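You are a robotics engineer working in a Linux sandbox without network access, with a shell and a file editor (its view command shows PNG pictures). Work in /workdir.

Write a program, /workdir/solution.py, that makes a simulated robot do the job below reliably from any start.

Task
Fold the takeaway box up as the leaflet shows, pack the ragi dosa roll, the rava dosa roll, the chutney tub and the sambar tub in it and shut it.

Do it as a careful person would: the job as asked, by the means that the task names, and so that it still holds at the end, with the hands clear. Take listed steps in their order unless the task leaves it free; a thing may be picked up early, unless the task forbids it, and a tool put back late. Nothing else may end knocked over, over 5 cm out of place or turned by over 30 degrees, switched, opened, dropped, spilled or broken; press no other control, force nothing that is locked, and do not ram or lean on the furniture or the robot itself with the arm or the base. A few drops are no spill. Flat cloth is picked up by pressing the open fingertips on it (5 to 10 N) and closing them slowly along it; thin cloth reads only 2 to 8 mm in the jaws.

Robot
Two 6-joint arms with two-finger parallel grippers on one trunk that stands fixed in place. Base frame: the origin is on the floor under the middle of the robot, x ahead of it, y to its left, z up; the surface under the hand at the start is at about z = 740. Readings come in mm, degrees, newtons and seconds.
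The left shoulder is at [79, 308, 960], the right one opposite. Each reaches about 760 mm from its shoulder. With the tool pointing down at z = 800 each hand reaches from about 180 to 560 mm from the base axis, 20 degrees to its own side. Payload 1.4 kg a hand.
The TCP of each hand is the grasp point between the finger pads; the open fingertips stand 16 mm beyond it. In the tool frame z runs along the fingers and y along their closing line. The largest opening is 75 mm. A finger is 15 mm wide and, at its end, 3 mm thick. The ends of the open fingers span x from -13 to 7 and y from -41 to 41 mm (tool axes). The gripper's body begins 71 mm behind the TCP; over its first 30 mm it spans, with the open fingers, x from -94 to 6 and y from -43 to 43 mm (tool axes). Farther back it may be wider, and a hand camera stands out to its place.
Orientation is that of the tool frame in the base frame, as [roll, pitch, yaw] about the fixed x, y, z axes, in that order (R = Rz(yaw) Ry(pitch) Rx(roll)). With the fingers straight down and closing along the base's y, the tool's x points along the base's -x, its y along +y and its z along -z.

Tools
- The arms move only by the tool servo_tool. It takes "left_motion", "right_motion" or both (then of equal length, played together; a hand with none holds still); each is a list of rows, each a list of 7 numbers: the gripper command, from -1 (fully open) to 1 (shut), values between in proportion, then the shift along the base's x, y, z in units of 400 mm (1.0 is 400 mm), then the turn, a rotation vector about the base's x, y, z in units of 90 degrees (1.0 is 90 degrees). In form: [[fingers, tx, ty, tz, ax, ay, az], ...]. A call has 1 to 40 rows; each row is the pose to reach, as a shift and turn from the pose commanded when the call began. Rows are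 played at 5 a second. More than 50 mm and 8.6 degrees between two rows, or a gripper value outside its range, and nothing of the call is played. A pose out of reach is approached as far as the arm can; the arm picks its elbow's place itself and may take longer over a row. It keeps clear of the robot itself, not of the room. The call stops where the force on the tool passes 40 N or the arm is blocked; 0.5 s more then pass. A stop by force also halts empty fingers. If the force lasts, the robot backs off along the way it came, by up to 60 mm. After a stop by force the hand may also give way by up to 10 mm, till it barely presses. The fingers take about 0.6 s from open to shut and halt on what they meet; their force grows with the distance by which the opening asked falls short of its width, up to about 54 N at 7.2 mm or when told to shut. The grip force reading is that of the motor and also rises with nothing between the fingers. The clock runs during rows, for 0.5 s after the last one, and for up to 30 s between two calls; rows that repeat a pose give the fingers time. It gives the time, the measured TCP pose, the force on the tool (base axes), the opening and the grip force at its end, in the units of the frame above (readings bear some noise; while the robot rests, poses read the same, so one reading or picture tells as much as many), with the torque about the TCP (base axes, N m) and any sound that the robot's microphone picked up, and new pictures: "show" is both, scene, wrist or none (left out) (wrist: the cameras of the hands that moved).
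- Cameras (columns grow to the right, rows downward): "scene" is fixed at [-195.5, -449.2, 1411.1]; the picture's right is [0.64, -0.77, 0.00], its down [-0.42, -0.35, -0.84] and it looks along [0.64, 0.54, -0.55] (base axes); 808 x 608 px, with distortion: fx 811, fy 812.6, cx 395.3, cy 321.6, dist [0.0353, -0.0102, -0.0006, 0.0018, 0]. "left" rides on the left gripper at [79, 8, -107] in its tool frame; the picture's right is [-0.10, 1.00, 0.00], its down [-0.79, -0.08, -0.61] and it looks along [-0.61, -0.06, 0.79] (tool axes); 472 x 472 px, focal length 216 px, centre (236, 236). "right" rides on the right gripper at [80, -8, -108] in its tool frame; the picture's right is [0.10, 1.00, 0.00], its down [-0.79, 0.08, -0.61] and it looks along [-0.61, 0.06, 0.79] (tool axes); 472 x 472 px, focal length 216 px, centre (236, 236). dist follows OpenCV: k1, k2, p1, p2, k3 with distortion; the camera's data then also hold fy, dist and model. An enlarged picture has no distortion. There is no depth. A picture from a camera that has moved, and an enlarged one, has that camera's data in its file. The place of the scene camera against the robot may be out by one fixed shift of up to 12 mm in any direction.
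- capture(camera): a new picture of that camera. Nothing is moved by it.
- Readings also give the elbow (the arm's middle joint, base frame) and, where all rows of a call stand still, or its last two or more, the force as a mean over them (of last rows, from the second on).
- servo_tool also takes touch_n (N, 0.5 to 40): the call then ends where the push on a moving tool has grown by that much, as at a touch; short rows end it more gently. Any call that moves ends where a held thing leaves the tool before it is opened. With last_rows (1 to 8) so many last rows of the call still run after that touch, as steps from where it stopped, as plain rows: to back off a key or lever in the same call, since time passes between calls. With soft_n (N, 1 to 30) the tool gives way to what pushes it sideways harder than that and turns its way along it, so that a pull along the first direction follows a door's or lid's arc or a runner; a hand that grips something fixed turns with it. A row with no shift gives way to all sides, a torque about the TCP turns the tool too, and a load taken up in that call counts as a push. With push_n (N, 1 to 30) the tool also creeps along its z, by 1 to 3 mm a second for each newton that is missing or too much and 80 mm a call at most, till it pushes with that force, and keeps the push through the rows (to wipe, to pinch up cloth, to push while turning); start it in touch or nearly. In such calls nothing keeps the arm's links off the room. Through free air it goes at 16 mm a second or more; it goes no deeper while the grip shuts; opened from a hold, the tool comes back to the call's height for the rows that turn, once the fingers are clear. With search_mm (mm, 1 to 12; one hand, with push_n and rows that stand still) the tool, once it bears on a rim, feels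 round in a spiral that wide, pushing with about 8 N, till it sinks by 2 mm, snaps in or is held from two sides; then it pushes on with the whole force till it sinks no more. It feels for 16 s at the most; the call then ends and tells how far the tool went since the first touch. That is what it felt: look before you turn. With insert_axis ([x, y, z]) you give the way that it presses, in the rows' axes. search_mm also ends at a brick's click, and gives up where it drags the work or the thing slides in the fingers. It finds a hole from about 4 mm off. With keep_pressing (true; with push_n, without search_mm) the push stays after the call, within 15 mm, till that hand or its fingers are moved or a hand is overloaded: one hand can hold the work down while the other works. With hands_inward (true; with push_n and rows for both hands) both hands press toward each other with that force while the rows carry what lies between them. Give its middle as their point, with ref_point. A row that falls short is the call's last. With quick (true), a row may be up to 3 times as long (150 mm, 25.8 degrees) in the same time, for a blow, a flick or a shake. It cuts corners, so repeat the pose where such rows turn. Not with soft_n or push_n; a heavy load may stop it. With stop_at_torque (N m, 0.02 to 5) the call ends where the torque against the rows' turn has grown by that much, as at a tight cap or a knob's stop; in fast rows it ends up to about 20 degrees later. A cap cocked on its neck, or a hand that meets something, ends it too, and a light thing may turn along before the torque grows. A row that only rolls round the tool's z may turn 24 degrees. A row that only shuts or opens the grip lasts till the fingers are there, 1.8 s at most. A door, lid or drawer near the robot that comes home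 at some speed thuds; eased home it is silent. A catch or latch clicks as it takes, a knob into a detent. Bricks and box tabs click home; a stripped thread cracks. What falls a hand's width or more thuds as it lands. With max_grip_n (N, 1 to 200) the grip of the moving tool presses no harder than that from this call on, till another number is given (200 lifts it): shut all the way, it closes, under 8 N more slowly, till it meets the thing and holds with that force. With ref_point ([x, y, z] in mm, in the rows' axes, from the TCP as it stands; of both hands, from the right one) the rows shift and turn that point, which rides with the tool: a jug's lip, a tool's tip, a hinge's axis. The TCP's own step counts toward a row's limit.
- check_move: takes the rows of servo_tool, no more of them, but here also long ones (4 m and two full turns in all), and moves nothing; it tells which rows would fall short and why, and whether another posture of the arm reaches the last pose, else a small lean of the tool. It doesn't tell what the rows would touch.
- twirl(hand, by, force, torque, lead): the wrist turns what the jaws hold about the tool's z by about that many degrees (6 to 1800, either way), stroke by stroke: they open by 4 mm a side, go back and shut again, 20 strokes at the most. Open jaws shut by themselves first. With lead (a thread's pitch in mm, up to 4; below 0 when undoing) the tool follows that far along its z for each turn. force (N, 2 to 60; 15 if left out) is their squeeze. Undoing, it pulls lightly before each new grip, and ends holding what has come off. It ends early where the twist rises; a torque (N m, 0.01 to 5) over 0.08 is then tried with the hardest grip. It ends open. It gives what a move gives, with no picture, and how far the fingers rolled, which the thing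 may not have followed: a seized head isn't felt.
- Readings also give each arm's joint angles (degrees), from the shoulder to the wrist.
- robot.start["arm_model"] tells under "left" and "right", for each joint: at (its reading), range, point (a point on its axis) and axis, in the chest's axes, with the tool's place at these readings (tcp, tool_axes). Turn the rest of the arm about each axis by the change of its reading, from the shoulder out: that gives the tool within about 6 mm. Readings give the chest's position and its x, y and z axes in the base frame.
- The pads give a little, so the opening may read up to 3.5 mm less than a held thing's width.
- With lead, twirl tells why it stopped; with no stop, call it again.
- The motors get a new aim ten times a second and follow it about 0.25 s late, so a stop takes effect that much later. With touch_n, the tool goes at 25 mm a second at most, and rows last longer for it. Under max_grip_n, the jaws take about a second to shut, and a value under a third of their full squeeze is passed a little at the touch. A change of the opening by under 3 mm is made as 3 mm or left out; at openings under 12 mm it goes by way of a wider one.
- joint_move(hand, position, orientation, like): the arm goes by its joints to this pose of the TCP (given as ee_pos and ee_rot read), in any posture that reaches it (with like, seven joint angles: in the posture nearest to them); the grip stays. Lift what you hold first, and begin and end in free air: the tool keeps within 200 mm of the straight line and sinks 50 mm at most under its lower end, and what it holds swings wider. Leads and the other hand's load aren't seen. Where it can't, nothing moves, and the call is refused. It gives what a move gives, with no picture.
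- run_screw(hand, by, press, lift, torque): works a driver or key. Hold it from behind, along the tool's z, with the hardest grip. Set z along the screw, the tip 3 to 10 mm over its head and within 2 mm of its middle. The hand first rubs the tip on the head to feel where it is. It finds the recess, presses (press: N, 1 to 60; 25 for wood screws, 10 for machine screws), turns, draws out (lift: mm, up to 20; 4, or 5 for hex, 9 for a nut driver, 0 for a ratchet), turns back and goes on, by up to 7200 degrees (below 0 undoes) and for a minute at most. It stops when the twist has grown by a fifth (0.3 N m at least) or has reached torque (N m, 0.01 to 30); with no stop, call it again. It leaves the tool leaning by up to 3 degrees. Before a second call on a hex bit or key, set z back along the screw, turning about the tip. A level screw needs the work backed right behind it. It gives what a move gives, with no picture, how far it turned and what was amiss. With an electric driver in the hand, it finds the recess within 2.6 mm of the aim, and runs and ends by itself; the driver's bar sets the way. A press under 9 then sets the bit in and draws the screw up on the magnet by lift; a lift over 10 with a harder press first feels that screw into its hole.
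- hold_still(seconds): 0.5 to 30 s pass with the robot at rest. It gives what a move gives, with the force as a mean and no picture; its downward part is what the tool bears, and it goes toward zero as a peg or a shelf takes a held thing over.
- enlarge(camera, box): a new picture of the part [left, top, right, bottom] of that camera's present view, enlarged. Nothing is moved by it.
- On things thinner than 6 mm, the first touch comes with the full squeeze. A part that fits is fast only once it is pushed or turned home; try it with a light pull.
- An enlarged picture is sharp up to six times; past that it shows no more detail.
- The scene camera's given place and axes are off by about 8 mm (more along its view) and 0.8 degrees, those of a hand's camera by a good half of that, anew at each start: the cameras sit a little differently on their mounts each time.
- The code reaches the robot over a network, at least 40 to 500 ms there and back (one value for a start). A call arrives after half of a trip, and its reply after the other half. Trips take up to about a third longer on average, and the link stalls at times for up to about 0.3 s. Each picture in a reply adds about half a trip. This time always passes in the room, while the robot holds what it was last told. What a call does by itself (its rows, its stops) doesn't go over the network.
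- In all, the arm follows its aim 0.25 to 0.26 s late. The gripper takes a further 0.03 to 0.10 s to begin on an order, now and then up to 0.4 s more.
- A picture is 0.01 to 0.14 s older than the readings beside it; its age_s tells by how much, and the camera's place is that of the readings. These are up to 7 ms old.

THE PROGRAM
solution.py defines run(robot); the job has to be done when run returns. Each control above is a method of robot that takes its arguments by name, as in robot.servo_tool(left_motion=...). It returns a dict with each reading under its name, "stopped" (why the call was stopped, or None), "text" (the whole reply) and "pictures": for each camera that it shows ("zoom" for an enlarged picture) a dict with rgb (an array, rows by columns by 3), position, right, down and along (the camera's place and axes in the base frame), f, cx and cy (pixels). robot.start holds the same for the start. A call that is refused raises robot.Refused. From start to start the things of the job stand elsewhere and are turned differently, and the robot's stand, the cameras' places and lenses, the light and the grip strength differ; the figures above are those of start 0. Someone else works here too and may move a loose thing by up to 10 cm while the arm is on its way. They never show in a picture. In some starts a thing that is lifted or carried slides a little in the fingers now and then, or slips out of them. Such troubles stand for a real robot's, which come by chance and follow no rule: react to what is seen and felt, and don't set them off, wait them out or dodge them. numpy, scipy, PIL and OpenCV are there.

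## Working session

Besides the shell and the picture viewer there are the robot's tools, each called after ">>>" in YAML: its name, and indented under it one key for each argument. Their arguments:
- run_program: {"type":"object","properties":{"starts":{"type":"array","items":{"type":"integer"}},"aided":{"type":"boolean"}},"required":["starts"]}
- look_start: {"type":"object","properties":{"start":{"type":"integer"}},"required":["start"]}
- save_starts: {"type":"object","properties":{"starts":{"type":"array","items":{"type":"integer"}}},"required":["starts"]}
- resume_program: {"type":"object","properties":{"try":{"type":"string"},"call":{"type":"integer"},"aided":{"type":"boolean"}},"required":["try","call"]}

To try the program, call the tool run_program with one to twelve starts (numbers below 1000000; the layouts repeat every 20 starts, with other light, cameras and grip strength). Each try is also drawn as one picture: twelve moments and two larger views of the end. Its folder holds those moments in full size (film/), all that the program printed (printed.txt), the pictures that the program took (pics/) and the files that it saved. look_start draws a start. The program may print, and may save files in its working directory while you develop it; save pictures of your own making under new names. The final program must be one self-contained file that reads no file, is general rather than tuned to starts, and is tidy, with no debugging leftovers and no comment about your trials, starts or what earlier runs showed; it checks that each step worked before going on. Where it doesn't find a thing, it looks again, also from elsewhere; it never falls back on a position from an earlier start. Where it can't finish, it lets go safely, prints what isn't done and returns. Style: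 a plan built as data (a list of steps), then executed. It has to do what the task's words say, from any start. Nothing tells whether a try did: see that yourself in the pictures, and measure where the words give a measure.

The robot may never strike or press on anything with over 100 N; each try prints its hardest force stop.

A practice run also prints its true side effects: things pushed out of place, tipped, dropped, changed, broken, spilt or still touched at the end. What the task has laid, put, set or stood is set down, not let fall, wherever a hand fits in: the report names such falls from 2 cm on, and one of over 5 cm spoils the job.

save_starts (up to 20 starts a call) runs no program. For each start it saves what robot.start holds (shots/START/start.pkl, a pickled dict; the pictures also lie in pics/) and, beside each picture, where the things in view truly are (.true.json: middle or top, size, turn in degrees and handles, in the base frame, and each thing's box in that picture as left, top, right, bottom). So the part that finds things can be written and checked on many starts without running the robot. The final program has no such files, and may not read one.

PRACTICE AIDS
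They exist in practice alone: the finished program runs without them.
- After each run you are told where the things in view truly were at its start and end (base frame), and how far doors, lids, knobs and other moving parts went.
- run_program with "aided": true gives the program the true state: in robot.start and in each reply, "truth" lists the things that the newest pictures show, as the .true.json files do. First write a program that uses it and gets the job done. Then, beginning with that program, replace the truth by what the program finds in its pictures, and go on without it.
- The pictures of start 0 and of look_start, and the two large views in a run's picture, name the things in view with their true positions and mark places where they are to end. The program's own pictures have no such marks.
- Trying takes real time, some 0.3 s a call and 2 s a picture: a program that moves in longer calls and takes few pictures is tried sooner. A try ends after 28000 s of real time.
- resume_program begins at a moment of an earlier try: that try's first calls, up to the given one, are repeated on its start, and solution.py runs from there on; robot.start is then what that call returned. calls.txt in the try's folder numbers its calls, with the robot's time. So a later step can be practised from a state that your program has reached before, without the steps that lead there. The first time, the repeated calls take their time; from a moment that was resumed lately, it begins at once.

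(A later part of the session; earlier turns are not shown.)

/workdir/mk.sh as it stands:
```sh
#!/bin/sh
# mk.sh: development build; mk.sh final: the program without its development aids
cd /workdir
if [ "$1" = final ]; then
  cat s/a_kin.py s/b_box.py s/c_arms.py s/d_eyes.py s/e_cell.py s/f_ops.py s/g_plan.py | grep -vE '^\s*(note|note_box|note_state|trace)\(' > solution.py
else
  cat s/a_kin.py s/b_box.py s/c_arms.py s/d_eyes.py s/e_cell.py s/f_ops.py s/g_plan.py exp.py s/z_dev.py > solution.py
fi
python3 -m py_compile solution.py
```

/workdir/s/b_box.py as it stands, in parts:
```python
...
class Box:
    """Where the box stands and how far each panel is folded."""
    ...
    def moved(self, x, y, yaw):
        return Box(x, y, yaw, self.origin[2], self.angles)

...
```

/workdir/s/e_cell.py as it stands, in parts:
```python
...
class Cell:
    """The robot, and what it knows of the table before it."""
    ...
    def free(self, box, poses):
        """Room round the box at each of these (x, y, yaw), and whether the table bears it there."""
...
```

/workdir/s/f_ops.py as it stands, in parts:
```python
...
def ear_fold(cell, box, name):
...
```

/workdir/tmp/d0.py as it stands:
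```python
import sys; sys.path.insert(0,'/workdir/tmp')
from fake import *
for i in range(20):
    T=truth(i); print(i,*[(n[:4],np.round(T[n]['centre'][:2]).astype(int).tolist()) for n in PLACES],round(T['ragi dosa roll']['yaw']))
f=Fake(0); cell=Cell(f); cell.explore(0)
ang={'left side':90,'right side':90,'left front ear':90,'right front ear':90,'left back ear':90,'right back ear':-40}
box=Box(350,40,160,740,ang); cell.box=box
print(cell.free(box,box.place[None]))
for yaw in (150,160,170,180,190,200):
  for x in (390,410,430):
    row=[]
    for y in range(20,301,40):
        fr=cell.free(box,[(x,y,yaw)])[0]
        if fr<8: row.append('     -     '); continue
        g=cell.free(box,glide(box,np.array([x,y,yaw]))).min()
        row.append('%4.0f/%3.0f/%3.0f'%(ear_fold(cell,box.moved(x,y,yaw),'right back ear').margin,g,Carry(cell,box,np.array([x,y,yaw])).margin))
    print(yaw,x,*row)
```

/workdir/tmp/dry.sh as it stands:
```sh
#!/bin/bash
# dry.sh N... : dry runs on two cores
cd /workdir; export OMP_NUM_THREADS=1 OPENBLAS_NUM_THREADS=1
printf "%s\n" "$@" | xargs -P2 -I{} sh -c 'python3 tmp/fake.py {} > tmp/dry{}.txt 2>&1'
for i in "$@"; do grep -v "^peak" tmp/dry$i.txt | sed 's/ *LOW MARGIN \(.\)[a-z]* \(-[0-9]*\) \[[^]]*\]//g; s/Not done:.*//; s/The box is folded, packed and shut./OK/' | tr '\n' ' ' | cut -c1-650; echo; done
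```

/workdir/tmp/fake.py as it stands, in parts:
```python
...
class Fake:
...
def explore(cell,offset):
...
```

```bash
cd /workdir; cat s/e_cell.py
```

```text
# ------------------------------------------------------------ the workplace

GOOD = 14.0  # margin with which a planned move counts as safe
STAND = 165.0  # the robot's stand reaches out this far over the table
UNSEEN = 530.0  # the hands go no farther out before the table has been seen
SURE = 0.6  # how well a picture has to bear the box out


def fan(leans, azimuths=range(0, 360, 30), cameras=range(0, 360, 30)):
    """Tool axes that point down, or lean from that, in every direction."""
    ways = [(0, 0)] * (0 in leans) + [(lean, a) for lean in leans if lean for a in azimuths]
    lean, azimuth, camera = np.array([(*way, c) for way in ways for c in cameras], float).T
    return aim(mix(-UP, heading(azimuth), lean), heading(camera)), lean


class Cell:
    """The robot, and what it knows of the table before it."""

    def __init__(self, robot):
        self.robot, self.arms = robot, Arms(robot)
        self.box, self.level, self.table_edge = None, TABLE, 0.0
        self.things, self.packed = {}, {}  # those on the table, and the (u, v, turn) of those in the box
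        self.fixtures = np.array(list(itertools.product([UNSEEN], range(-700, 701, 20), TABLE + np.arange(0, 360, 20))))
        self.mirrored = False  # whether the blank lay with its front wall to the right
        self.cameras = {}  # each hand's tint and mount
        self.lost = None  # where a thing was last had, if it is neither on the table nor in the box now

    def contents(self, box=None):
        box = box or self.box
        return {name: Thing(name, *box.at(u, v)[:2], box.yaw + yaw, TABLE + CARD) for name, (u, v, yaw) in self.packed.items()}

    def clutter(self, *without):
        """Points on all that is neither the box nor in it."""
        return np.vstack([self.fixtures] + [thing.points for name, thing in self.things.items() if name not in without])

    def tree(self, box=None, without=()):
        box_points = [] if box is None else [box.points(without)]
        return cKDTree(np.vstack([self.clutter()] + box_points))

    def travel(self, hand, tip, R, width):
        self.arms.travel(hand, tip, R, width, self.tree(self.box), self.level)

    def park(self, *hands):
        for hand in hands or HANDS:
            if norm(self.arms.sent(hand)[0] - PARKED[hand][0]) > 5:
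                self.travel(hand, *PARKED[hand], self.arms.jaws[hand])

    def vantage(self, hand, points, wanted, distances=(300, 360, 420), camera=180):
        """Bring a hand's camera to where it sees these points along a wanted direction; False if it can't."""
        R = np.tile(fan((0, 10, 20, 30, 40, 50), range(0, 360, 20))[0], (len(distances), 1, 1))
        distance = np.repeat(distances, len(R) // len(distances))
        sight = mix(R[..., 2], -R[..., 0], 11)
        eyes = (points.min(axis=0) + points.max(axis=0)) / 2 - times(distance, sight)
        tips = eyes - R @ CAMERA
        balls, margin = body(hand, tips, R, OPEN)
        tree = cKDTree(np.vstack([self.tree(self.box).data, points]))
        room = np.minimum(arm_gap(balls, self.arms.balls(OTHER[hand])), clearance(balls, tree) - 15)
        margin = np.minimum(np.minimum(margin, room), tips[:, 2] - self.level - 60)
        x, y, z = np.moveaxis((points[::len(points) // 80 + 1] - eyes[:, None]) @ R, -1, 0)
        shown = ((x < 0.14 * z) & (x > -0.55 * z) & (np.abs(y) < 0.8 * z - 0.6 * x)).mean(axis=1)
        score = 80 * shown - 40 * norm(sight - wanted) + 4 * R[..., 0] @ heading(camera) - 0.08 * distance
        best = np.argmax(score + 10 * np.minimum(margin, 15))
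        if margin[best] > 5:
            self.arms.travel(hand, tips[best], R[best], OPEN, tree, self.level)
        return margin[best] > 5

    def picture(self, hand):
        picture = self.robot.capture(camera=hand)["pictures"][hand]
        return picture, hand, self.arms.joints(hand), self.arms.balls(OTHER[hand])

    def look(self, hand):
        return View(*self.picture(hand), *self.cameras[hand])

    def sweep(self, offset=0):
        """Pictures of the whole table."""
        pictures = []
        for hand, s in zip(HANDS, (1, -1)):
            self.park(OTHER[hand])
            for x, y in ((560, 430 + offset), (290, 430 + offset), (290, 110 + offset), (560, 110 + offset)):
                row = np.linspace([x, s * y - 300, TABLE], [x, s * y + 300, TABLE], 21)
                if self.vantage(hand, row, unit(row[10] - [230, s * (0.8 * y + 30), 1120]), (340 + 0.2 * x,)):
                    pictures.append(self.picture(hand))
        self.park()
        return pictures

    def explore(self, offset):
        """Find the blank, the things and the leaflet, and learn from the blank how cameras and joints are off."""
        self.box, pictures, views = None, self.sweep(offset), []
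        for hand in HANDS:
            tint = tint_of([picture for picture, by, _, _ in pictures if by == hand])
            own = [picture for picture in pictures if picture[1] == hand]
            mounts = np.array([View(*picture, tint, np.zeros(3)).mount_error() for picture in own])
            self.cameras[hand] = tint, np.ma.median(np.ma.masked_invalid(mounts), axis=0).filled(0)
            views += [View(*picture, *self.cameras[hand]) for picture in own]
        card = [(from_above(views, lambda view: view.card - 0.5, TABLE), stencil(420, blank_shape))]
        guess, found = match(card, range(0, 360, 5))[0], []
        for place in (guess, match(card, guess[2] + np.arange(150, 211, 5))[0]):
            box = calibrate(Box(*place, TABLE), views)
            found.append((likeness(box, views), box))
        self.box = calibrate(max(found, key=lambda pair: pair[0])[1], views)
        self.take_stock(views)
        for hand, s in zip(HANDS, (1, -1)):
            for azimuth, camera in ((-90, 90), (-20, 270)):
                if self.vantage(hand, self.box.points(), mix(-UP, heading(s * azimuth), 35), (280, 320), s * camera):
                    views.append(self.look(hand))
            self.park(hand)
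        self.box = calibrate(self.box, views)
        if min(fits(self.box, view) for view in views) < SURE:
            raise Trouble("the pictures do not agree on where the blank lies")
        self.take_stock(views)

    def take_stock(self, views):
        missing = [name for name in LOOKS if not self.spot(name, views)]
        known = np.vstack([self.box.points()] + [thing.points for thing in self.things.values()])
        self.table_edge, self.fixtures = read_table(views, known)
        if missing:
            raise Trouble(f"the {missing[0]} is not to be seen")

    def spot(self, name, views, least=0.35):
        """Note where the pictures show a thing, on the table or in the box; False if they don't."""
        place, score = spot(name, views)
        note("spot", name[:4], place, round(float(score), 2), quiet=True)
        others = [thing for other, thing in {**self.things, **self.contents()}.items() if other not in (name, "platter")]
        if score < least or name != "platter" and any(norm(place[:2] - thing.foot[:2]) < 27 for thing in others):
            return False
        box, platter = self.box, self.things.get("platter")
        u, v, _ = (np.r_[place[:2], TABLE] - box.origin) @ np.column_stack([box.U, box.V, UP])
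        self.things.pop(name, None), self.packed.pop(name, None)
        if abs(u) < SIDE_U and abs(v) < END_V and box.angles["inner wall"] > 60:
            self.packed[name] = u, v, place[2] - box.yaw
        else:
            on_platter = name != "platter" and platter and norm(place[:2] - platter.foot[:2]) < 70
            self.things[name] = Thing(name, *place, TABLE + (4 if on_platter else 0))
        return True

    def seek(self, name, near):
        """Look for a thing from above: near these points first, then all over the table."""
        for point in near:
            points = point + 110 * heading(np.arange(0, 360, 30))
            for hand in sorted(HANDS, key=lambda hand: norm(point - SHOULDER[hand])):
                found = self.vantage(hand, points, -UP, (290, 340)) and self.spot(name, [self.look(hand)])
                self.park(hand)
                if found:
                    return
        if not self.spot(name, [View(*picture, *self.cameras[picture[1]]) for picture in self.sweep()]):
            raise Trouble(f"the {name} is not to be seen")

    def survey(self, loose=(), former=None):
        """Look the box over from both sides, and from farther off if it is not as expected.

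        former: the box before the last piece of work, which may have come to nothing.
        """
        guesses, views = [self.box] + ([former.moved(*self.box.place)] if former else []), []
        for distances, lean in (((300, 360, 420), 30), ((440,), 12), ((400,), 45)):
            for hand in HANDS:
                toward = unit((self.box.origin - SHOULDER[hand]) * [0.4, 1, 0])
                if self.vantage(hand, np.vstack([box.points() for box in guesses]), mix(-UP, toward, lean), distances):
                    views.append(self.look(hand))
                self.park(hand)
            self.box = find_again(guesses, views, loose)
            note_box("survey", self, views)
            support = [fits(self.box, view) for view in views] or [0]
            if min(support) > 0.75:
                break
            locked = min(guesses[0].angles[name] for name in FRONT_CREASES) > 75
            guesses, loose = guesses + [self.box], [*loose, *(LID_CREASES if locked else ALL_CREASES)]
        if np.mean(support) < SURE + 0.05:
            self.box = guesses[0]
            raise Trouble("the box cannot be made out")
        for name in PLACES:
            if self.box.angles["back wall"] > 25 and self.box.angles["lid"] < 50:
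                self.spot(name, views, 0.52)

    def confirm(self, hand, *loose, held=None):
        """See from where a hand stands now just how the box lies to it."""
        view = self.look(hand)
        others = [thing.points for thing in self.contents().values() if self.box.angles["lid"] < 50]
        view.hide(np.vstack(others + [view.eye if held is None else held]), 10)
        box = refine(self.box, [view], (12, 9, 7, 5, 4, 3), dict.fromkeys(loose, 4.0), drift=10)
        note_box("confirm", self, [view], box)
        if fits(box, view) < SURE or norm(box.origin - self.box.origin) > 30:
            raise Trouble("the box is not where it was")
        self.box, self.arms.bias[hand] = box, view.error[3:]

    def retreat(self):
        """Let go, take both hands away from whatever they are at, and park them."""
        arms, tree = self.arms, self.tree(self.box)
        for hand in sorted(HANDS, key=lambda hand: -arms.pose(hand)[0][2]):
            tip, R = arms.pose(hand)
            width = min(arms.width(hand) + 26 * (arms.width(hand) > arms.jaws[hand] + 0.8), OPEN)
            ways = unit([-R[:, 2], UP - R[:, 2], UP, *(UP + heading(a) for a in range(0, 360, 45))])
            balls, margin = body(hand, tip + times([[25], [50], [75]], ways), R * np.ones((3, len(ways), 1, 1)), width)
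            room = np.minimum(clearance(balls, tree), arm_gap(balls, arms.balls(OTHER[hand]))).clip(max=25).mean(axis=0)
            if clearance(body(hand, tip, R, width)[0], tree) > 40 and tip[2] > self.level + 60:
                continue
            for way in ways[np.argsort(-room - 3 * np.minimum(margin.min(axis=0), 0) + np.arange(len(ways)).clip(max=3) * 2)][:4]:
                with contextlib.suppress(Trouble):
                    arms.go(hand, (arms.pose(hand)[0], R, width), step=15, rest=3, max_grip_n=200)
                    arms.go(hand, (tip + 75 * way,), step=15)
                    break
        for hand in HANDS * 2:
            with contextlib.suppress(Trouble):
                self.park(hand)

    def free(self, box, poses):
        """Room round the box at each of these (x, y, yaw), and whether the table bears it there."""
        local = (box.points()[::5] - box.origin) @ np.column_stack([box.U, box.V, UP])
        x, y, yaw = np.asarray(poses, float).T
        tree, room = self.tree(), np.full(len(x), 30.0)
        for u, v, z in local:
            points = np.c_[x + u * cos(yaw) - v * sin(yaw), y + u * sin(yaw) + v * cos(yaw), np.full(len(x), self.level + z)]
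            room = np.minimum.reduce([room, tree.query(points, distance_upper_bound=30)[0], points[:, 0] - STAND + 60 * (z < 15)])
        borne = x - SIDE_U * np.abs(cos(yaw)) - END_V * np.abs(sin(yaw)) - self.table_edge + 30
        return np.minimum(room, borne)


def judge(hand, tips, R, widths, forces, tree):
    """Balls that a hand sweeps in a piece of work, as it is and as it is commanded, and its least margin."""
    balls, margin = body(hand, tips, R, widths)
    aimed, aimed_margin = body(hand, *pushing(hand, tips, R, forces), widths)
    least = min(margin.min(), aimed_margin.min() + 8, clearance(balls, tree).min() * 2)
    return np.concatenate([balls, aimed]), least


class Hold:
    """One hand's shut fingers pressing the box to the table while the other works."""
    AXES, LEANS = fan((0, 15, 28, 40))

    def __init__(self, cell, box, hand, spots, work, weight, later=(), push=0 * UP):
        self.cell, self.hand, self.weight = cell, hand, weight
        tips = np.repeat(box.at(*np.transpose(spots), CARD), len(self.AXES), axis=0)
        R = np.tile(self.AXES, (len(spots), 1, 1))
        tips[:, 2] += overhang(R)
        cost = np.tile(self.LEANS, len(spots)) * 0.3 + np.repeat(np.arange(len(spots)), len(self.AXES))
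        balls, margin = body(hand, tips, R, 0)
        self.margin = -100.0
        keep = margin > 0
        if not keep.any():
            return
        tips, R, cost, balls, margin = tips[keep], R[keep], cost[keep], balls[keep], margin[keep]
        aimed_tips, aimed_R = pushing(hand, tips, R, -weight * UP - push)
        aimed, aimed_margin = body(hand, aimed_tips, aimed_R, 0)
        tree = cKDTree(np.vstack([cell.clutter()] + [state.points(without=("base",)) for state in (box, *later)]))
        for lift in (45, 90):
            margin = np.minimum(margin, body(hand, tips + UP * lift, R, 0)[1] + 10)
        margin = np.minimum(margin + 10, aimed_margin + 15)
        for sweep in (balls, aimed):
            margin[margin > 0] = np.minimum(margin[margin > 0], arm_gap(sweep[margin > 0], work) + 10)
        for lift in (0, 30, 60, 90):
            margin[margin > 0] = np.minimum(margin[margin > 0], 2 * clearance(balls[margin > 0] + UP * lift, tree, True))
        best = np.argmax(np.minimum(margin, 26) - cost - 0.12 * norm(aimed_tips - tips) - 100 * (margin <= 0))
        self.margin, self.tip, self.R = margin[best], tips[best], R[best]

    def against(self, push):
        """The row that holds the box against the other hand's push."""
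        return pushing(self.hand, self.tip, self.R, -self.weight * UP - 0.6 * push * [1, 1, 0])

    def down(self):
        cell, hand = self.cell, self.hand
        cell.travel(hand, self.tip + UP * 90, self.R, 0)
        cell.confirm(hand)
        cell.arms.go(hand, (self.tip + UP * 40,), (self.tip + UP * 8,), step=20)
        cell.arms.go(hand, pushing(hand, self.tip - UP * 2, self.R, -7 * UP), step=5, rest=1)
        self.tip = cell.arms.pose(hand)[0]
        cell.arms.go(hand, self.against(0 * UP), step=8)

    def off(self):
        self.cell.park(OTHER[self.hand])
        tip = self.cell.arms.pose(self.hand)[0]
        self.cell.arms.go(self.hand, (tip, self.R), (tip + UP * 10,), (tip + UP * 90,), step=16)


class Lane:
    """The upright plane across a crease, in which a hand pushes a panel over: x runs inward, z up."""

    def __init__(self, cell, hand, crease, inward, camera):
        self.cell, self.hand, self.crease, self.inward = cell, hand, crease, inward
        self.camera, self.hold = camera, None

    def point(self, x, z):
        return self.crease + times(x, self.inward) + times(z, UP)

    def pose(self, x, z, lean, width, finger=-1):
        """The hand's pose with its outer (-1) or inner (1) finger at a point."""
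        R = aim(mix(-UP, self.inward, lean), self.camera * np.cross(self.inward, UP))
        return self.point(x, z) - times(finger * width / 2, mix(self.inward, UP, lean)), R

    def judge(self, rows, tree):
        """Rate rows of (x, z, lean, opening, push inward, push up)."""
        x, z, lean, width, push, lift = np.array(rows, float).T
        return judge(self.hand, *self.pose(x, z, lean, width), width, times(push, self.inward) + times(lift, UP), tree)

    def finger(self, finger=-1):
        tip, R = self.cell.arms.pose(self.hand)
        return tip + finger * R[:, 1] * np.sign(R[:, 1] @ self.inward) * self.cell.arms.width(self.hand) / 2

    def where(self, finger=-1):
        offset = self.finger(finger) - self.crease
        return np.array([offset @ self.inward, offset[2]])

    def felt(self, finger=-1):
        force = self.cell.arms.force(self.hand, self.finger(finger))
        return np.array([force @ self.inward, force[2]])

    def stroke(self, rows, finger=-1, step=9, rest=0, **options):
        """Go through rows of (x, z, lean, opening, push inward, push up) in one go."""
        forces = [self.inward * row[4] + UP * row[5] for row in rows]
        paths = {self.hand: [(*pushing(self.hand, *self.pose(*row[:4], finger), force, self.point(*row[:2])), row[3])
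                             for row, force in zip(rows, forces)]}
        if self.hold:
            paths[self.hold.hand] = [self.hold.against(force) for force in forces]
        self.cell.arms.move(paths, step, rest, **options)
        trace(self, finger)

    def put(self, x, z, lean, width, force=(0, 0), **options):
        self.stroke([(x, z, lean, width, *force)], **options)

    def track(self, x, z, lean, width, least, most, finger=-1, rest=0):
        """Go to a point, making up for the force met so far, within bounds."""
        self.put(x, z, lean, width, np.clip(self.felt(finger), least, most), finger=finger, rest=rest)

    def feel_table(self, x, lean, width):
        """Lower the outer finger to the table, and count heights from there."""
        below = overhang(self.pose(x, 0, lean, width)[1]) * (width == 0)
        self.put(x, below + 18, lean, width, step=20)
        for z in below + np.array([4, 0, -4, -8, -12]):
            self.put(x, z, lean, width, rest=1)
            if self.where()[1] > z + 2.5:
                break
        self.crease = self.crease + UP * (self.where()[1] - below)


class WallGrip:
    """A hand gripping a standing wall, to shift or tilt the box by it."""

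    def __init__(self, cell, box, hands, walls, motion, work=None):
        """motion: the turns and shifts, as (R, t), that the box is to go through."""
        self.cell, self.margin, best = cell, -100.0, -1e9
        turns, shifts = map(np.array, zip(*motion))
        for wall, along in walls:
            _, crease, away, _ = PANELS[wall]
            flat = np.add(crease, np.multiply(away, 28)) + along * np.abs(away[::-1])
            tip = box.on(wall, flat) if wall != "front wall" else box.at(along, -EAR_V, 27)
            line = box.U * away[1] - box.V * away[0]
            tree = cell.tree(box, without=(wall, "wall top", "inner wall") if wall == "front wall" else (wall,))
            for hand, camera, lean in itertools.product(hands, (1, -1), (0, 15, -15, 30, -30)):
                R = aim(mix(-UP, line, lean), camera * line)
                before, margin = body(hand, tip - np.outer((0, 30, 65), R[:, 2]), R * np.ones((3, 1, 1)), 44)
                balls, on_way = body(hand, turns @ tip + shifts, turns @ R, 10)
                after = body(hand, turns[-1] @ (tip - 60 * R[:, 2]) + shifts[-1], turns[-1] @ R, 30)[1]
                margin = min(margin.min(), on_way.min(), after)
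                if margin < 0:
                    continue
                others = body(OTHER[hand], *PARKED[OTHER[hand]], OPEN)[0] if work is None else work
                margin = min(margin + 5, arm_gap(balls, others).min() + 10, 2 * clearance(before, tree).min() + 10)
                score = min(margin, 30) - 0.25 * abs(lean) - 0.02 * abs(along)
                if score > best:
                    best, self.margin, self.hand, self.tip, self.R, self.box = score, margin, hand, tip, R, box
                    self.thickness = 9 if wall == "front wall" else CARD

    def take(self):
        cell, hand = self.cell, self.hand
        cell.travel(hand, self.tip - 65 * self.R[:, 2], self.R, 44)
        cell.confirm(hand)
        shift, spin = self.box.change_to(cell.box)
        self.tip, self.R = spin @ self.tip + shift, spin @ self.R
        cell.arms.go(hand, (self.tip - 50 * self.R[:, 2], self.R), (self.tip,), step=25)
        cell.arms.go(hand, (None, None, 0), rest=3)
        if not 0.8 < cell.arms.width(hand) < self.thickness + 4:
            raise Trouble("the wall is not in the jaws")

    def let_go(self):
        tip, R = self.cell.arms.sent(self.hand)
        self.cell.arms.go(self.hand, (tip, R, 32), rest=2)
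        self.cell.arms.go(self.hand, (tip - 65 * R[:, 2],), step=25)
```

```bash
cd /workdir; ./mk.sh; time python3 tmp/d0.py 2>&1 | tail -42; cat tmp/fake.py
```

```text
0 ('ragi', [458, -244]) ('rava', [518, -239]) ('chut', [290, 537]) ('samb', [439, 530]) 6
1 ('ragi', [465, -486]) ('rava', [494, -539]) ('chut', [604, 433]) ('samb', [348, 245]) -59
2 ('ragi', [380, -554]) ('rava', [431, -522]) ('chut', [482, 344]) ('samb', [394, 253]) 34
3 ('ragi', [341, -335]) ('rava', [378, -382]) ('chut', [217, 432]) ('samb', [522, 582]) -50
4 ('ragi', [562, -424]) ('rava', [516, -462]) ('chut', [393, 341]) ('samb', [485, 417]) -138
5 ('ragi', [550, -489]) ('rava', [568, -547]) ('chut', [325, 354]) ('samb', [636, 238]) -71
6 ('ragi', [362, -323]) ('rava', [337, -268]) ('chut', [481, 442]) ('samb', [399, 592]) 116
7 ('ragi', [580, -230]) ('rava', [526, -256]) ('chut', [352, 462]) ('samb', [599, 492]) -153
8 ('ragi', [433, -387]) ('rava', [492, -377]) ('chut', [346, 513]) ('samb', [551, 339]) 12
9 ('ragi', [402, -346]) ('rava', [343, -336]) ('chut', [482, 536]) ('samb', [568, 475]) 172
10 ('ragi', [604, -279]) ('rava', [586, -336]) ('chut', [436, 447]) ('samb', [661, 528]) -106
11 ('ragi', [320, -549]) ('rava', [349, -496]) ('chut', [353, 330]) ('samb', [579, 346]) 64
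12 ('ragi', [677, -238]) ('rava', [718, -282]) ('chut', [636, 567]) ('samb', [352, 560]) -45
13 ('ragi', [572, -518]) ('rava', [518, -545]) ('chut', [396, 349]) ('samb', [618, 324]) -151
14 ('ragi', [450, -392]) ('rava', [413, -440]) ('chut', [236, 367]) ('samb', [341, 463]) -126
15 ('ragi', [453, -520]) ('rava', [500, -482]) ('chut', [419, 357]) ('samb', [637, 362]) 41
16 ('ragi', [312, -281]) ('rava', [293, -338]) ('chut', [237, 361]) ('samb', [566, 422]) -106
17 ('ragi', [330, -481]) ('rava', [386, -502]) ('chut', [357, 353]) ('samb', [540, 306]) -19
18 ('ragi', [404, -401]) ('rava', [345, -407]) ('chut', [389, 494]) ('samb', [557, 357]) -173
19 ('ragi', [309, -444]) ('rava', [301, -384]) ('chut', [538, 378]) ('samb', [231, 498]) 100
(no leaflet)[14.9]
150 390 -100/ 15/ 31 -100/ 13/ 33 -100/ 12/ 36 -100/ 12/ 36 -100/ 12/ 36 -100/ 12/ 36 -100/ 11/ 36      -     
150 410      -           -      -100/  3/ 33 -100/  6/ 36 -100/  8/ 36 -100/  8/ 36 -100/  8/ 36      -     
150 430      -           -           -      -100/  3/ 32 -100/  6/ 36 -100/  5/ 36 -100/  7/ 36      -     
160 390      -           -           -           -      -100/  3/ 36 -100/  4/ 36 -100/  5/ 36      -     
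160 410      -           -           -           -      -100/  2/ 36 -100/  2/ 36 -100/  2/ 36      -     
160 430      -           -           -           -           -      -100/  2/ 36 -100/  2/ 36      -     
170 390      -           -           -           -           -      -100/  2/ 36 -100/  2/ 36      -     
170 410      -           -           -           -           -           -       -43/  2/ 36      -     
170 430      -           -           -           -           -           -       -64/  2/ 36      -     
180 390      -           -           -           -           -           -       -47/  2/ 36      -     
180 410      -           -           -           -           -           -       -47/  2/ 36      -     
180 430      -           -           -           -           -           -       -65/  2/ 36      -     
190 390      -           -           -           -           -           -       -42/  2/ 36      -     
190 410      -           -           -           -           -           -       -42/  2/ 36      -     
190 430      -           -           -           -           -           -       -44/  2/ 36      -     
200 390      -           -           -           -           -           -        15/  2/ 30  -40/  2/ 35
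200 410      -           -           -           -           -           -       -30/  2/ 32      -     
200 430      -           -           -           -           -           -       -39/  2/ 32      -     
"""offline dry run: ideal arms, box follows the program's expectations"""
import sys,pickle,time,json,glob,os
sys.path.insert(0,'/workdir/tmp'); os.chdir('/workdir')
src=open('/workdir/solution.py').read(); G={}; exec(src,G); globals().update({k:v for k,v in G.items() if not k.startswith('__')})
from lay2 import truth
def known(i):
    """what the robot saw of this layout in its latest run"""
    for f in sorted(glob.glob('runs/*/states.pkl'))[::-1]:
        if int(f.split('start')[1].split('/')[0])%20==i:
            S=pickle.load(open(f,'rb'))
            if S and S[0][1].startswith('stand the') : return S[0][2]
class Fake:
    class Refused(Exception): pass
    def __init__(s,i):
        s.start=pickle.load(open(f'shots/{i}/start.pkl','rb')); s.r=dict(s.start); s.T=truth(i); s.calls=0; s.i=i
    def servo_tool(s,**k):
        r=dict(s.r); s.calls+=1
        for h in HANDS:
            m=k.get(h+'_motion')
            if not m: continue
            m=np.array(m); assert len(m)<=40
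            P=np.vstack([[0,0,0],m[:,1:4]*400]); Rr=Rotation.from_rotvec(np.vstack([[0,0,0],m[:,4:]*np.pi/2]))
            assert norm(np.diff(P,axis=0)).max()<=50 and np.degrees((Rr[1:]*Rr[:-1].inv()).magnitude()).max()<=8.6
            R0=Rotation.from_euler('xyz',r[h+'_ee_rot'],degrees=True); Rs=(Rr*R0).as_matrix(); tips=r[h+'_ee_pos']+P+Rs@TIP
            mg=body(h,tips,Rs,0)[1][1:].min()
            if mg<-3: print(' LOW MARGIN',h,round(mg),tips[-1],end='')
            r[h+'_ee_pos']=r[h+'_ee_pos']+P[-1]; r[h+'_ee_rot']=(Rr[-1]*R0).as_euler('xyz',degrees=True)
            if 'max_grip_n' in k: s.least={4.5:32,9:56}.get(k['max_grip_n'],2); s.h=h
            r[h+'_width']=max(s.least if getattr(s,'h',0)==h else 2,(1-m[-1,0])*37.5)
        r['t']+=len(m if m is not None else k['left_motion'])/5+.8; r['text']=''; r['stopped']=None; r.pop('truth',None); s.r=r; return r
def explore(cell,offset):
    T=cell.robot.T; b=T['takeaway box']; k=known(cell.robot.i)
    if k:
        restore(cell,k)
        for z in ZEROS.values(): z[:]=0
    else:
        cell.box=Box(*b['centre'][:2],b['yaw'],740); cell.fixtures=np.array([[2000.,0,0]]); cell.table_edge=150; print('(no leaflet)',end='')
        for n in PLACES: cell.things[n]=Thing(n,*T[n]['centre'][:2],T[n]['yaw'],740+4*('roll' in n))
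        a,c=cell.things['ragi dosa roll'],cell.things['rava dosa roll']; cell.things['platter']=Thing('platter',*((a.foot+c.foot)/2)[:2],a.yaw,740)
    cell.park()
def spot_(cell,name,views,least=0):
    w=cell.work; cell.things[name]=w.thing; return True
_take=Pack.take
def take(w): w.cell.work=w; _take(w)
_prun=Pack.run
def prun(w): _prun(w); w.cell.packed[w.name]=(*PLACES[w.name],0)
Pack.take,Pack.run=take,prun
Cell.explore=explore; Cell.spot=spot_; Cell.look=lambda *a:None; Cell.survey=Cell.confirm=lambda *a,**k:None
G['trace']=lambda *a:0; SideFold.lift=SideFold.pry=lambda *a:True
Lane.feel_table=lambda s,x,l,w:s.put(x,0,l,w)
def note_(*w,quiet=False,same_line=False):
    if w[0]=='arrange': print(AB(w[1] or 'N O N E'),'%.0f'%w[3],*(['->%.0f,%.0f,%.0f'%tuple(w[4])] if w[4] is not None else []),end=' | ',flush=True)
G['note']=note_
if __name__=='__main__':
  for i in map(int,sys.argv[1:]):
    t=time.time(); f=Fake(i); print(f'== {i}',end=' ')
    G['_run'](f)
    print('   calls',f.calls,'cpu',round(time.time()-t))
  import resource; print('peak MB',resource.getrusage(resource.RUSAGE_SELF).ru_maxrss//1024)
real	0m8.805s
user	0m9.094s
sys	0m0.096s
```

```bash
cd /workdir; tmp/dry.sh 0; cat tmp/dry0.txt | tail -20
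```

```text
== 0 (no leaflet)ls 18 ->350,120,159 | ls 24 |rs 22 ->390,40,150 | rfe 39 | lbe 19 | lbe 33 | lfe 24 ->350,40,160 |NONE 0 | right back ear: there is no place for the box where the hands can do this NONE 0 | right back ear: there is no place for the box where the hands can do this NONE 0 | right back ear: there is no place for the box where the hands can do this Stopped, as it did not come out as it should.     calls 137 cpu 13 

== 0 (no leaflet)ls 18 ->350,120,159 | ls 24 |  LOW MARGIN right -23 [290.8 103.8 786.4]rs 22 ->390,40,150 | rfe 39 | lbe 19 | lbe 33 | lfe 24 ->350,40,160 |  LOW MARGIN right -6 [279.2 -38.2 800.5]NONE 0 | right back ear: there is no place for the box where the hands can do this
NONE 0 | right back ear: there is no place for the box where the hands can do this
NONE 0 | right back ear: there is no place for the box where the hands can do this
Stopped, as it did not come out as it should. Not done: fold the four ears in; roll the front wall over the ears; raise the back wall and the lid; fold the lid's wings; fold the lid's flap; pack the ragi dosa roll; pack the rava dosa roll; pack the chutney tub; pack the sambar tub; lower the lid, wings inside; shut the lid, flap inside
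   calls 137 cpu 13
peak MB 122
```

View /workdir/start0/pics/000_scene.png

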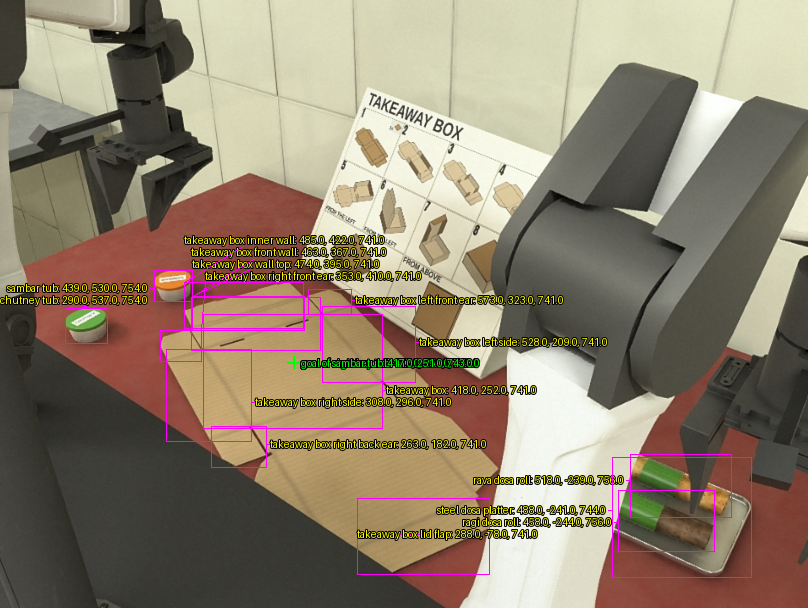

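```bash
cd /workdir; cat s/b_box.py; cat tmp/lay2.py | head -30; ls runs | tail -8
```

```text
# ----------------------------------------------------------------- the box

# In the box's frame u runs across and v toward the lid, from the middle of the base.
CARD = 3.0
SIDE_U, END_V, EAR_V, WALL = 91.6, 96.5, 93.2, 53.1
LID_V, FLAP_V, WING_U = 149.6, 332.8, 87.0


def panel_table():
    """name: (parent, point on the crease, direction away from the crease, outline), all as it lies flat."""
    def strip(u0, v0, u1, v1):
        return [(-u0, v0), (u0, v0), (u1, v1), (-u1, v1)]

    table = {
        "base": (None, (0, 0), (0, 1), strip(SIDE_U, -END_V, SIDE_U, END_V)),
        "front wall": ("base", (0, -END_V), (0, -1), strip(93.5, -END_V, 93.5, -149.7)),
        "wall top": ("front wall", (0, -149.7), (0, -1), strip(89.5, -149.7, 89.5, -156.3)),
        "inner wall": ("wall top", (0, -156.3), (0, -1), strip(89.5, -156.3, 86.5, -207.5)),
        "back wall": ("base", (0, END_V), (0, 1), strip(92, END_V, 92, LID_V)),
        "lid": ("back wall", (0, LID_V), (0, 1), strip(WING_U, LID_V, WING_U, FLAP_V)),
        "lid flap": ("lid", (0, FLAP_V), (0, 1), strip(82, FLAP_V, 70, 377)),
    }
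    for s, side in SIDES.items():
        table[f"{side} side"] = ("base", (s * SIDE_U, 0), (s, 0),
                                 [(s * SIDE_U, -94), (s * 144.8, -94), (s * 144.8, 94), (s * SIDE_U, 94)])
        wing = [(WING_U, 155), (110, 167), (125, 184), (133, 204), (133, 307), (WING_U, 325)]
        table[f"{side} lid wing"] = ("lid", (s * WING_U, 0), (s, 0), [(s * u, v) for u, v in wing])
        for t, end in ENDS.items():
            ear = [(95, EAR_V), (143, EAR_V), (143, 133), (133, 153), (95, 153)]
            table[f"{side} {end} ear"] = (f"{side} side", (0, t * EAR_V), (0, t), [(s * u, t * v) for u, v in ear])
    return table


SIDES, ENDS = {1: "right", -1: "left"}, {-1: "front", 1: "back"}
PANELS = panel_table()
NAMES = list(PANELS)
PARENTS = [NAMES.index(parent or "base") for parent, _, _, _ in PANELS.values()]
CREASES = np.array([(*crease, 0.0) for _, crease, _, _ in PANELS.values()])
CREASE_LINES = np.array([(away[1], -away[0], 0.0) for _, _, away, _ in PANELS.values()])


def signs(name):
    """On which side of the base a panel hangs, along u and along v."""
    return np.sign(np.mean(PANELS[name][3], axis=0)).astype(int).tolist()


def spread(outline, step=10):
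    """Points all over a convex outline."""
    outline = np.array(outline, np.float32)
    rim = [np.linspace(a, b, int(norm(b - a) / step) + 1, endpoint=False)
           for a, b in zip(outline, np.roll(outline, -1, axis=0))]
    grid = itertools.product(*(np.arange(lo + step, hi, step) for lo, hi in zip(outline.min(0), outline.max(0))))
    inside = [p for p in grid if cv2.pointPolygonTest(outline, (float(p[0]), float(p[1])), False) > 0]
    return np.vstack(rim + [np.reshape(inside, (-1, 2))])


PANEL_POINTS = {name: spread(panel[3]) for name, panel in PANELS.items()}


class Box:
    """Where the box stands and how far each panel is folded."""

    def __init__(self, x, y, yaw, level, angles=None):
        self.origin, self.yaw, self.place = np.array([x, y, level], float), yaw, np.array([x, y, yaw], float)
        self.U, self.V = heading(yaw), heading(yaw + 90)
        self.angles, self.cache = {**dict.fromkeys(PANELS, 0.0), **(angles or {})}, None

    def moved(self, x, y, yaw):
        return Box(x, y, yaw, self.origin[2], self.angles)

    def folded(self, angles):
        return Box(*self.origin[:2], self.yaw, self.origin[2], {**self.angles, **angles})

    def at(self, u, v, z=0.0):
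        return self.origin + times(u, self.U) + times(v, self.V) + times(z, UP)

    def frames(self):
        """For each panel, the shift and axes that take its flat (u, v, 0) into the room."""
        if self.cache is None:
            bends = turn(CREASE_LINES, [self.angles[name] for name in NAMES])
            shifts, axes = [self.origin + UP * CARD / 2], [np.column_stack([self.U, self.V, UP])]
            for parent, crease, bend in zip(PARENTS[1:], CREASES[1:], bends[1:]):
                axes.append(axes[parent] @ bend)
                shifts.append(shifts[parent] + (axes[parent] - axes[-1]) @ crease)
            self.cache = np.array(shifts), np.array(axes)
        return self.cache

    def frame(self, name):
        return [part[NAMES.index(name)] for part in self.frames()]

    def on(self, name, flat):
        shift, axes = self.frame(name)
        return shift + np.asarray(flat, float) @ axes[:, :2].T

    def points(self, without=()):
        return np.vstack([self.on(name, PANEL_POINTS[name]) for name in PANELS if name not in without])

    def change_to(self, other):
        """Shift and turn that take points on this box to the same points on the other."""
        spin = turn(UP, other.yaw - self.yaw)
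        return other.origin - spin @ self.origin, spin

import sys,json,glob; sys.path.insert(0,'tmp')
from ortho import *
import pickle
def truth(i):
    T={}
    for f in glob.glob(f'shots/{i}/pics/*.true.json'):
        d=json.load(open(f))
        for t in (d if isinstance(d,list) else d.get('things',d)): T[t['name']]=t
    return T
OUT=np.array([(-89,-210),(89,-210),(93,-153),(143,-153),(145,153),(92,153),(133,204),(133,307),(82,333),(70,377),(-70,377),(-82,333),(-133,307),(-133,204),(-92,153),(-145,153),(-143,-153),(-93,-153)],float)
if __name__=='__main__':
  ims=[]; s=.29; names=set()
  for i in range(20):
    c=pickle.load(open(f'shots/{i}/start.pkl','rb'))['pictures']['scene']; T=truth(i); names|=set(T)
    Y,X=np.meshgrid(np.arange(700,-700,-1/s),np.arange(900,50,-1/s))
    m=proj(c,np.stack([X,Y,X*0+740],-1)).astype(np.float32)
    im=(cv2.remap(c['rgb'],m[...,0],m[...,1],cv2.INTER_LINEAR)*.8).astype(np.uint8)
    px=lambda P:np.stack([(700-P[...,1])*s,(900-P[...,0])*s],-1).astype(np.int32)
    def poly(t,P,col):
        a=np.radians(t['yaw']); R=np.array([[np.cos(a),-np.sin(a)],[np.sin(a),np.cos(a)]]); cv2.polylines(im,[px(P@R.T+t['centre'][:2])],True,col,1)
    poly(T['takeaway box'],OUT,(255,255,0))
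    for n,t in T.items():
        if 'takeaway' in n or 'centre' not in t or 'size' not in t: continue
        poly(t,np.array([[1,1],[1,-1],[-1,-1],[-1,1]])*np.array(t['size'][:2])/2,(0,255,255))
    for y in (300,-300): cv2.circle(im,tuple(map(int,px(np.array([60,y])))),int(535*s),(90,90,255))
    cv2.line(im,(0,int(650*s)),(999,int(650*s)),(90,90,255))
    cv2.putText(im,str(i),(3,20),0,.7,(255,255,255),2); ims.append(im)
  Image.fromarray(np.vstack([np.hstack(ims[r*4:r*4+4]) for r in range(5)])).save('tmp/m.png'); print([n for n in names if 'takeaway' not in n])
068_start12
068_start15
068_start8
069_start13
069_start4
069_start5
070_start5
071_start5
```

```bash
cd /workdir; cat > tmp/d0.py <<'E'
import sys; sys.path.insert(0,'/workdir/tmp')
from fake import *
f=Fake(0); cell=Cell(f); cell.explore(0)
ang={'left side':90,'right side':90,'left front ear':90,'right front ear':90,'left back ear':90,'right back ear':-40}
box=Box(350,40,160,740,ang); cell.box=box
ys=range(-100,301,40)
print('        ',*['%7d'%y for y in ys])
for yaw in (120,135,150,165,180,195,210):
  for x in (350,390,430,470):
    row=[]
    for y in ys:
        fr=cell.free(box,[(x,y,yaw)])[0]
        m=ear_fold(cell,box.moved(x,y,yaw),'right back ear').margin
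        row.append(('%6.0f'%m if m>0 else '     .')+('*' if fr>8 else ' '))
    print(yaw,x,*row)
E
time python3 tmp/d0.py
```

```text
(no leaflet)            -100     -60     -20      20      60     100     140     180     220     260     300
120 350      .       .       .       .       .       .       .       .       .       .       . 
120 390      .       .       .       .       .       .       .       .       .       .       . 
120 430      .       .       .       .       .       .       .       .       .       .       . 
120 470     15      17      17      17*     16*     17*     17*     17*     13*     13*      .*
135 350      .       .       .       .       .       .       .       .       .       .       . 
135 390      .       .       .       .       .       .       .       .       .       .       . 
135 430      .       .       .       .*      .*      .*      .*      .*      .*      .*      .*
135 470     17      15      17      16      17      17*     17*     15*     17*     17*      .*
150 350      .       .       .       .       .       .       .       .       .       .       . 
150 390      .       .       .       .*      .*      .*      .*      .*      .*      .*      . 
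150 430      .       .       .       .       .       .       .*      .*      .*      .*      . 
150 470     24      20      24      22      25      20      25      10*     12*      4*      .*
165 350      .       .       .       .       .       .       .*      .*      .*      .*      .*
165 390      .       .       .       .       .       .       .       .       .*      .*      . 
165 430     25      22      17      26      20      26      17      22       .*      .*      . 
165 470     14      27      21      15      23      15      21      22       .       .*      . 
180 350      .       .       .       .       .       .       .       .       .*      .*      . 
180 390     16      15      16      27      16      28      15      25      28       .*      . 
180 430     26      24      20      14      24      16      22      29      18       .*      . 
180 470     21      18      29      23      16      24      15      21       .       .*      . 
195 350     26      28      27      23      17      26      17      23      26*     16*      .*
195 390     26      18      18      30      24      16      24      14      20      15*      . 
195 430     25      22      27      22      16      24      16      22      23       .*      . 
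195 470     14       .       .      16      25      17      25      15       .       .*      . 
210 350     21      21      23      23      24      17      25      16      22*     27*      . 
210 390     21      21      23      23      17      25      17      24      30*      .*      .*
210 430     15      18      18      23      22      18      26      17      20*      .*      .*
210 470      .       .       .      23      16      17      19      14       .*      .*      . 
real	0m22.822s
user	0m40.401s
sys	0m0.630s
```

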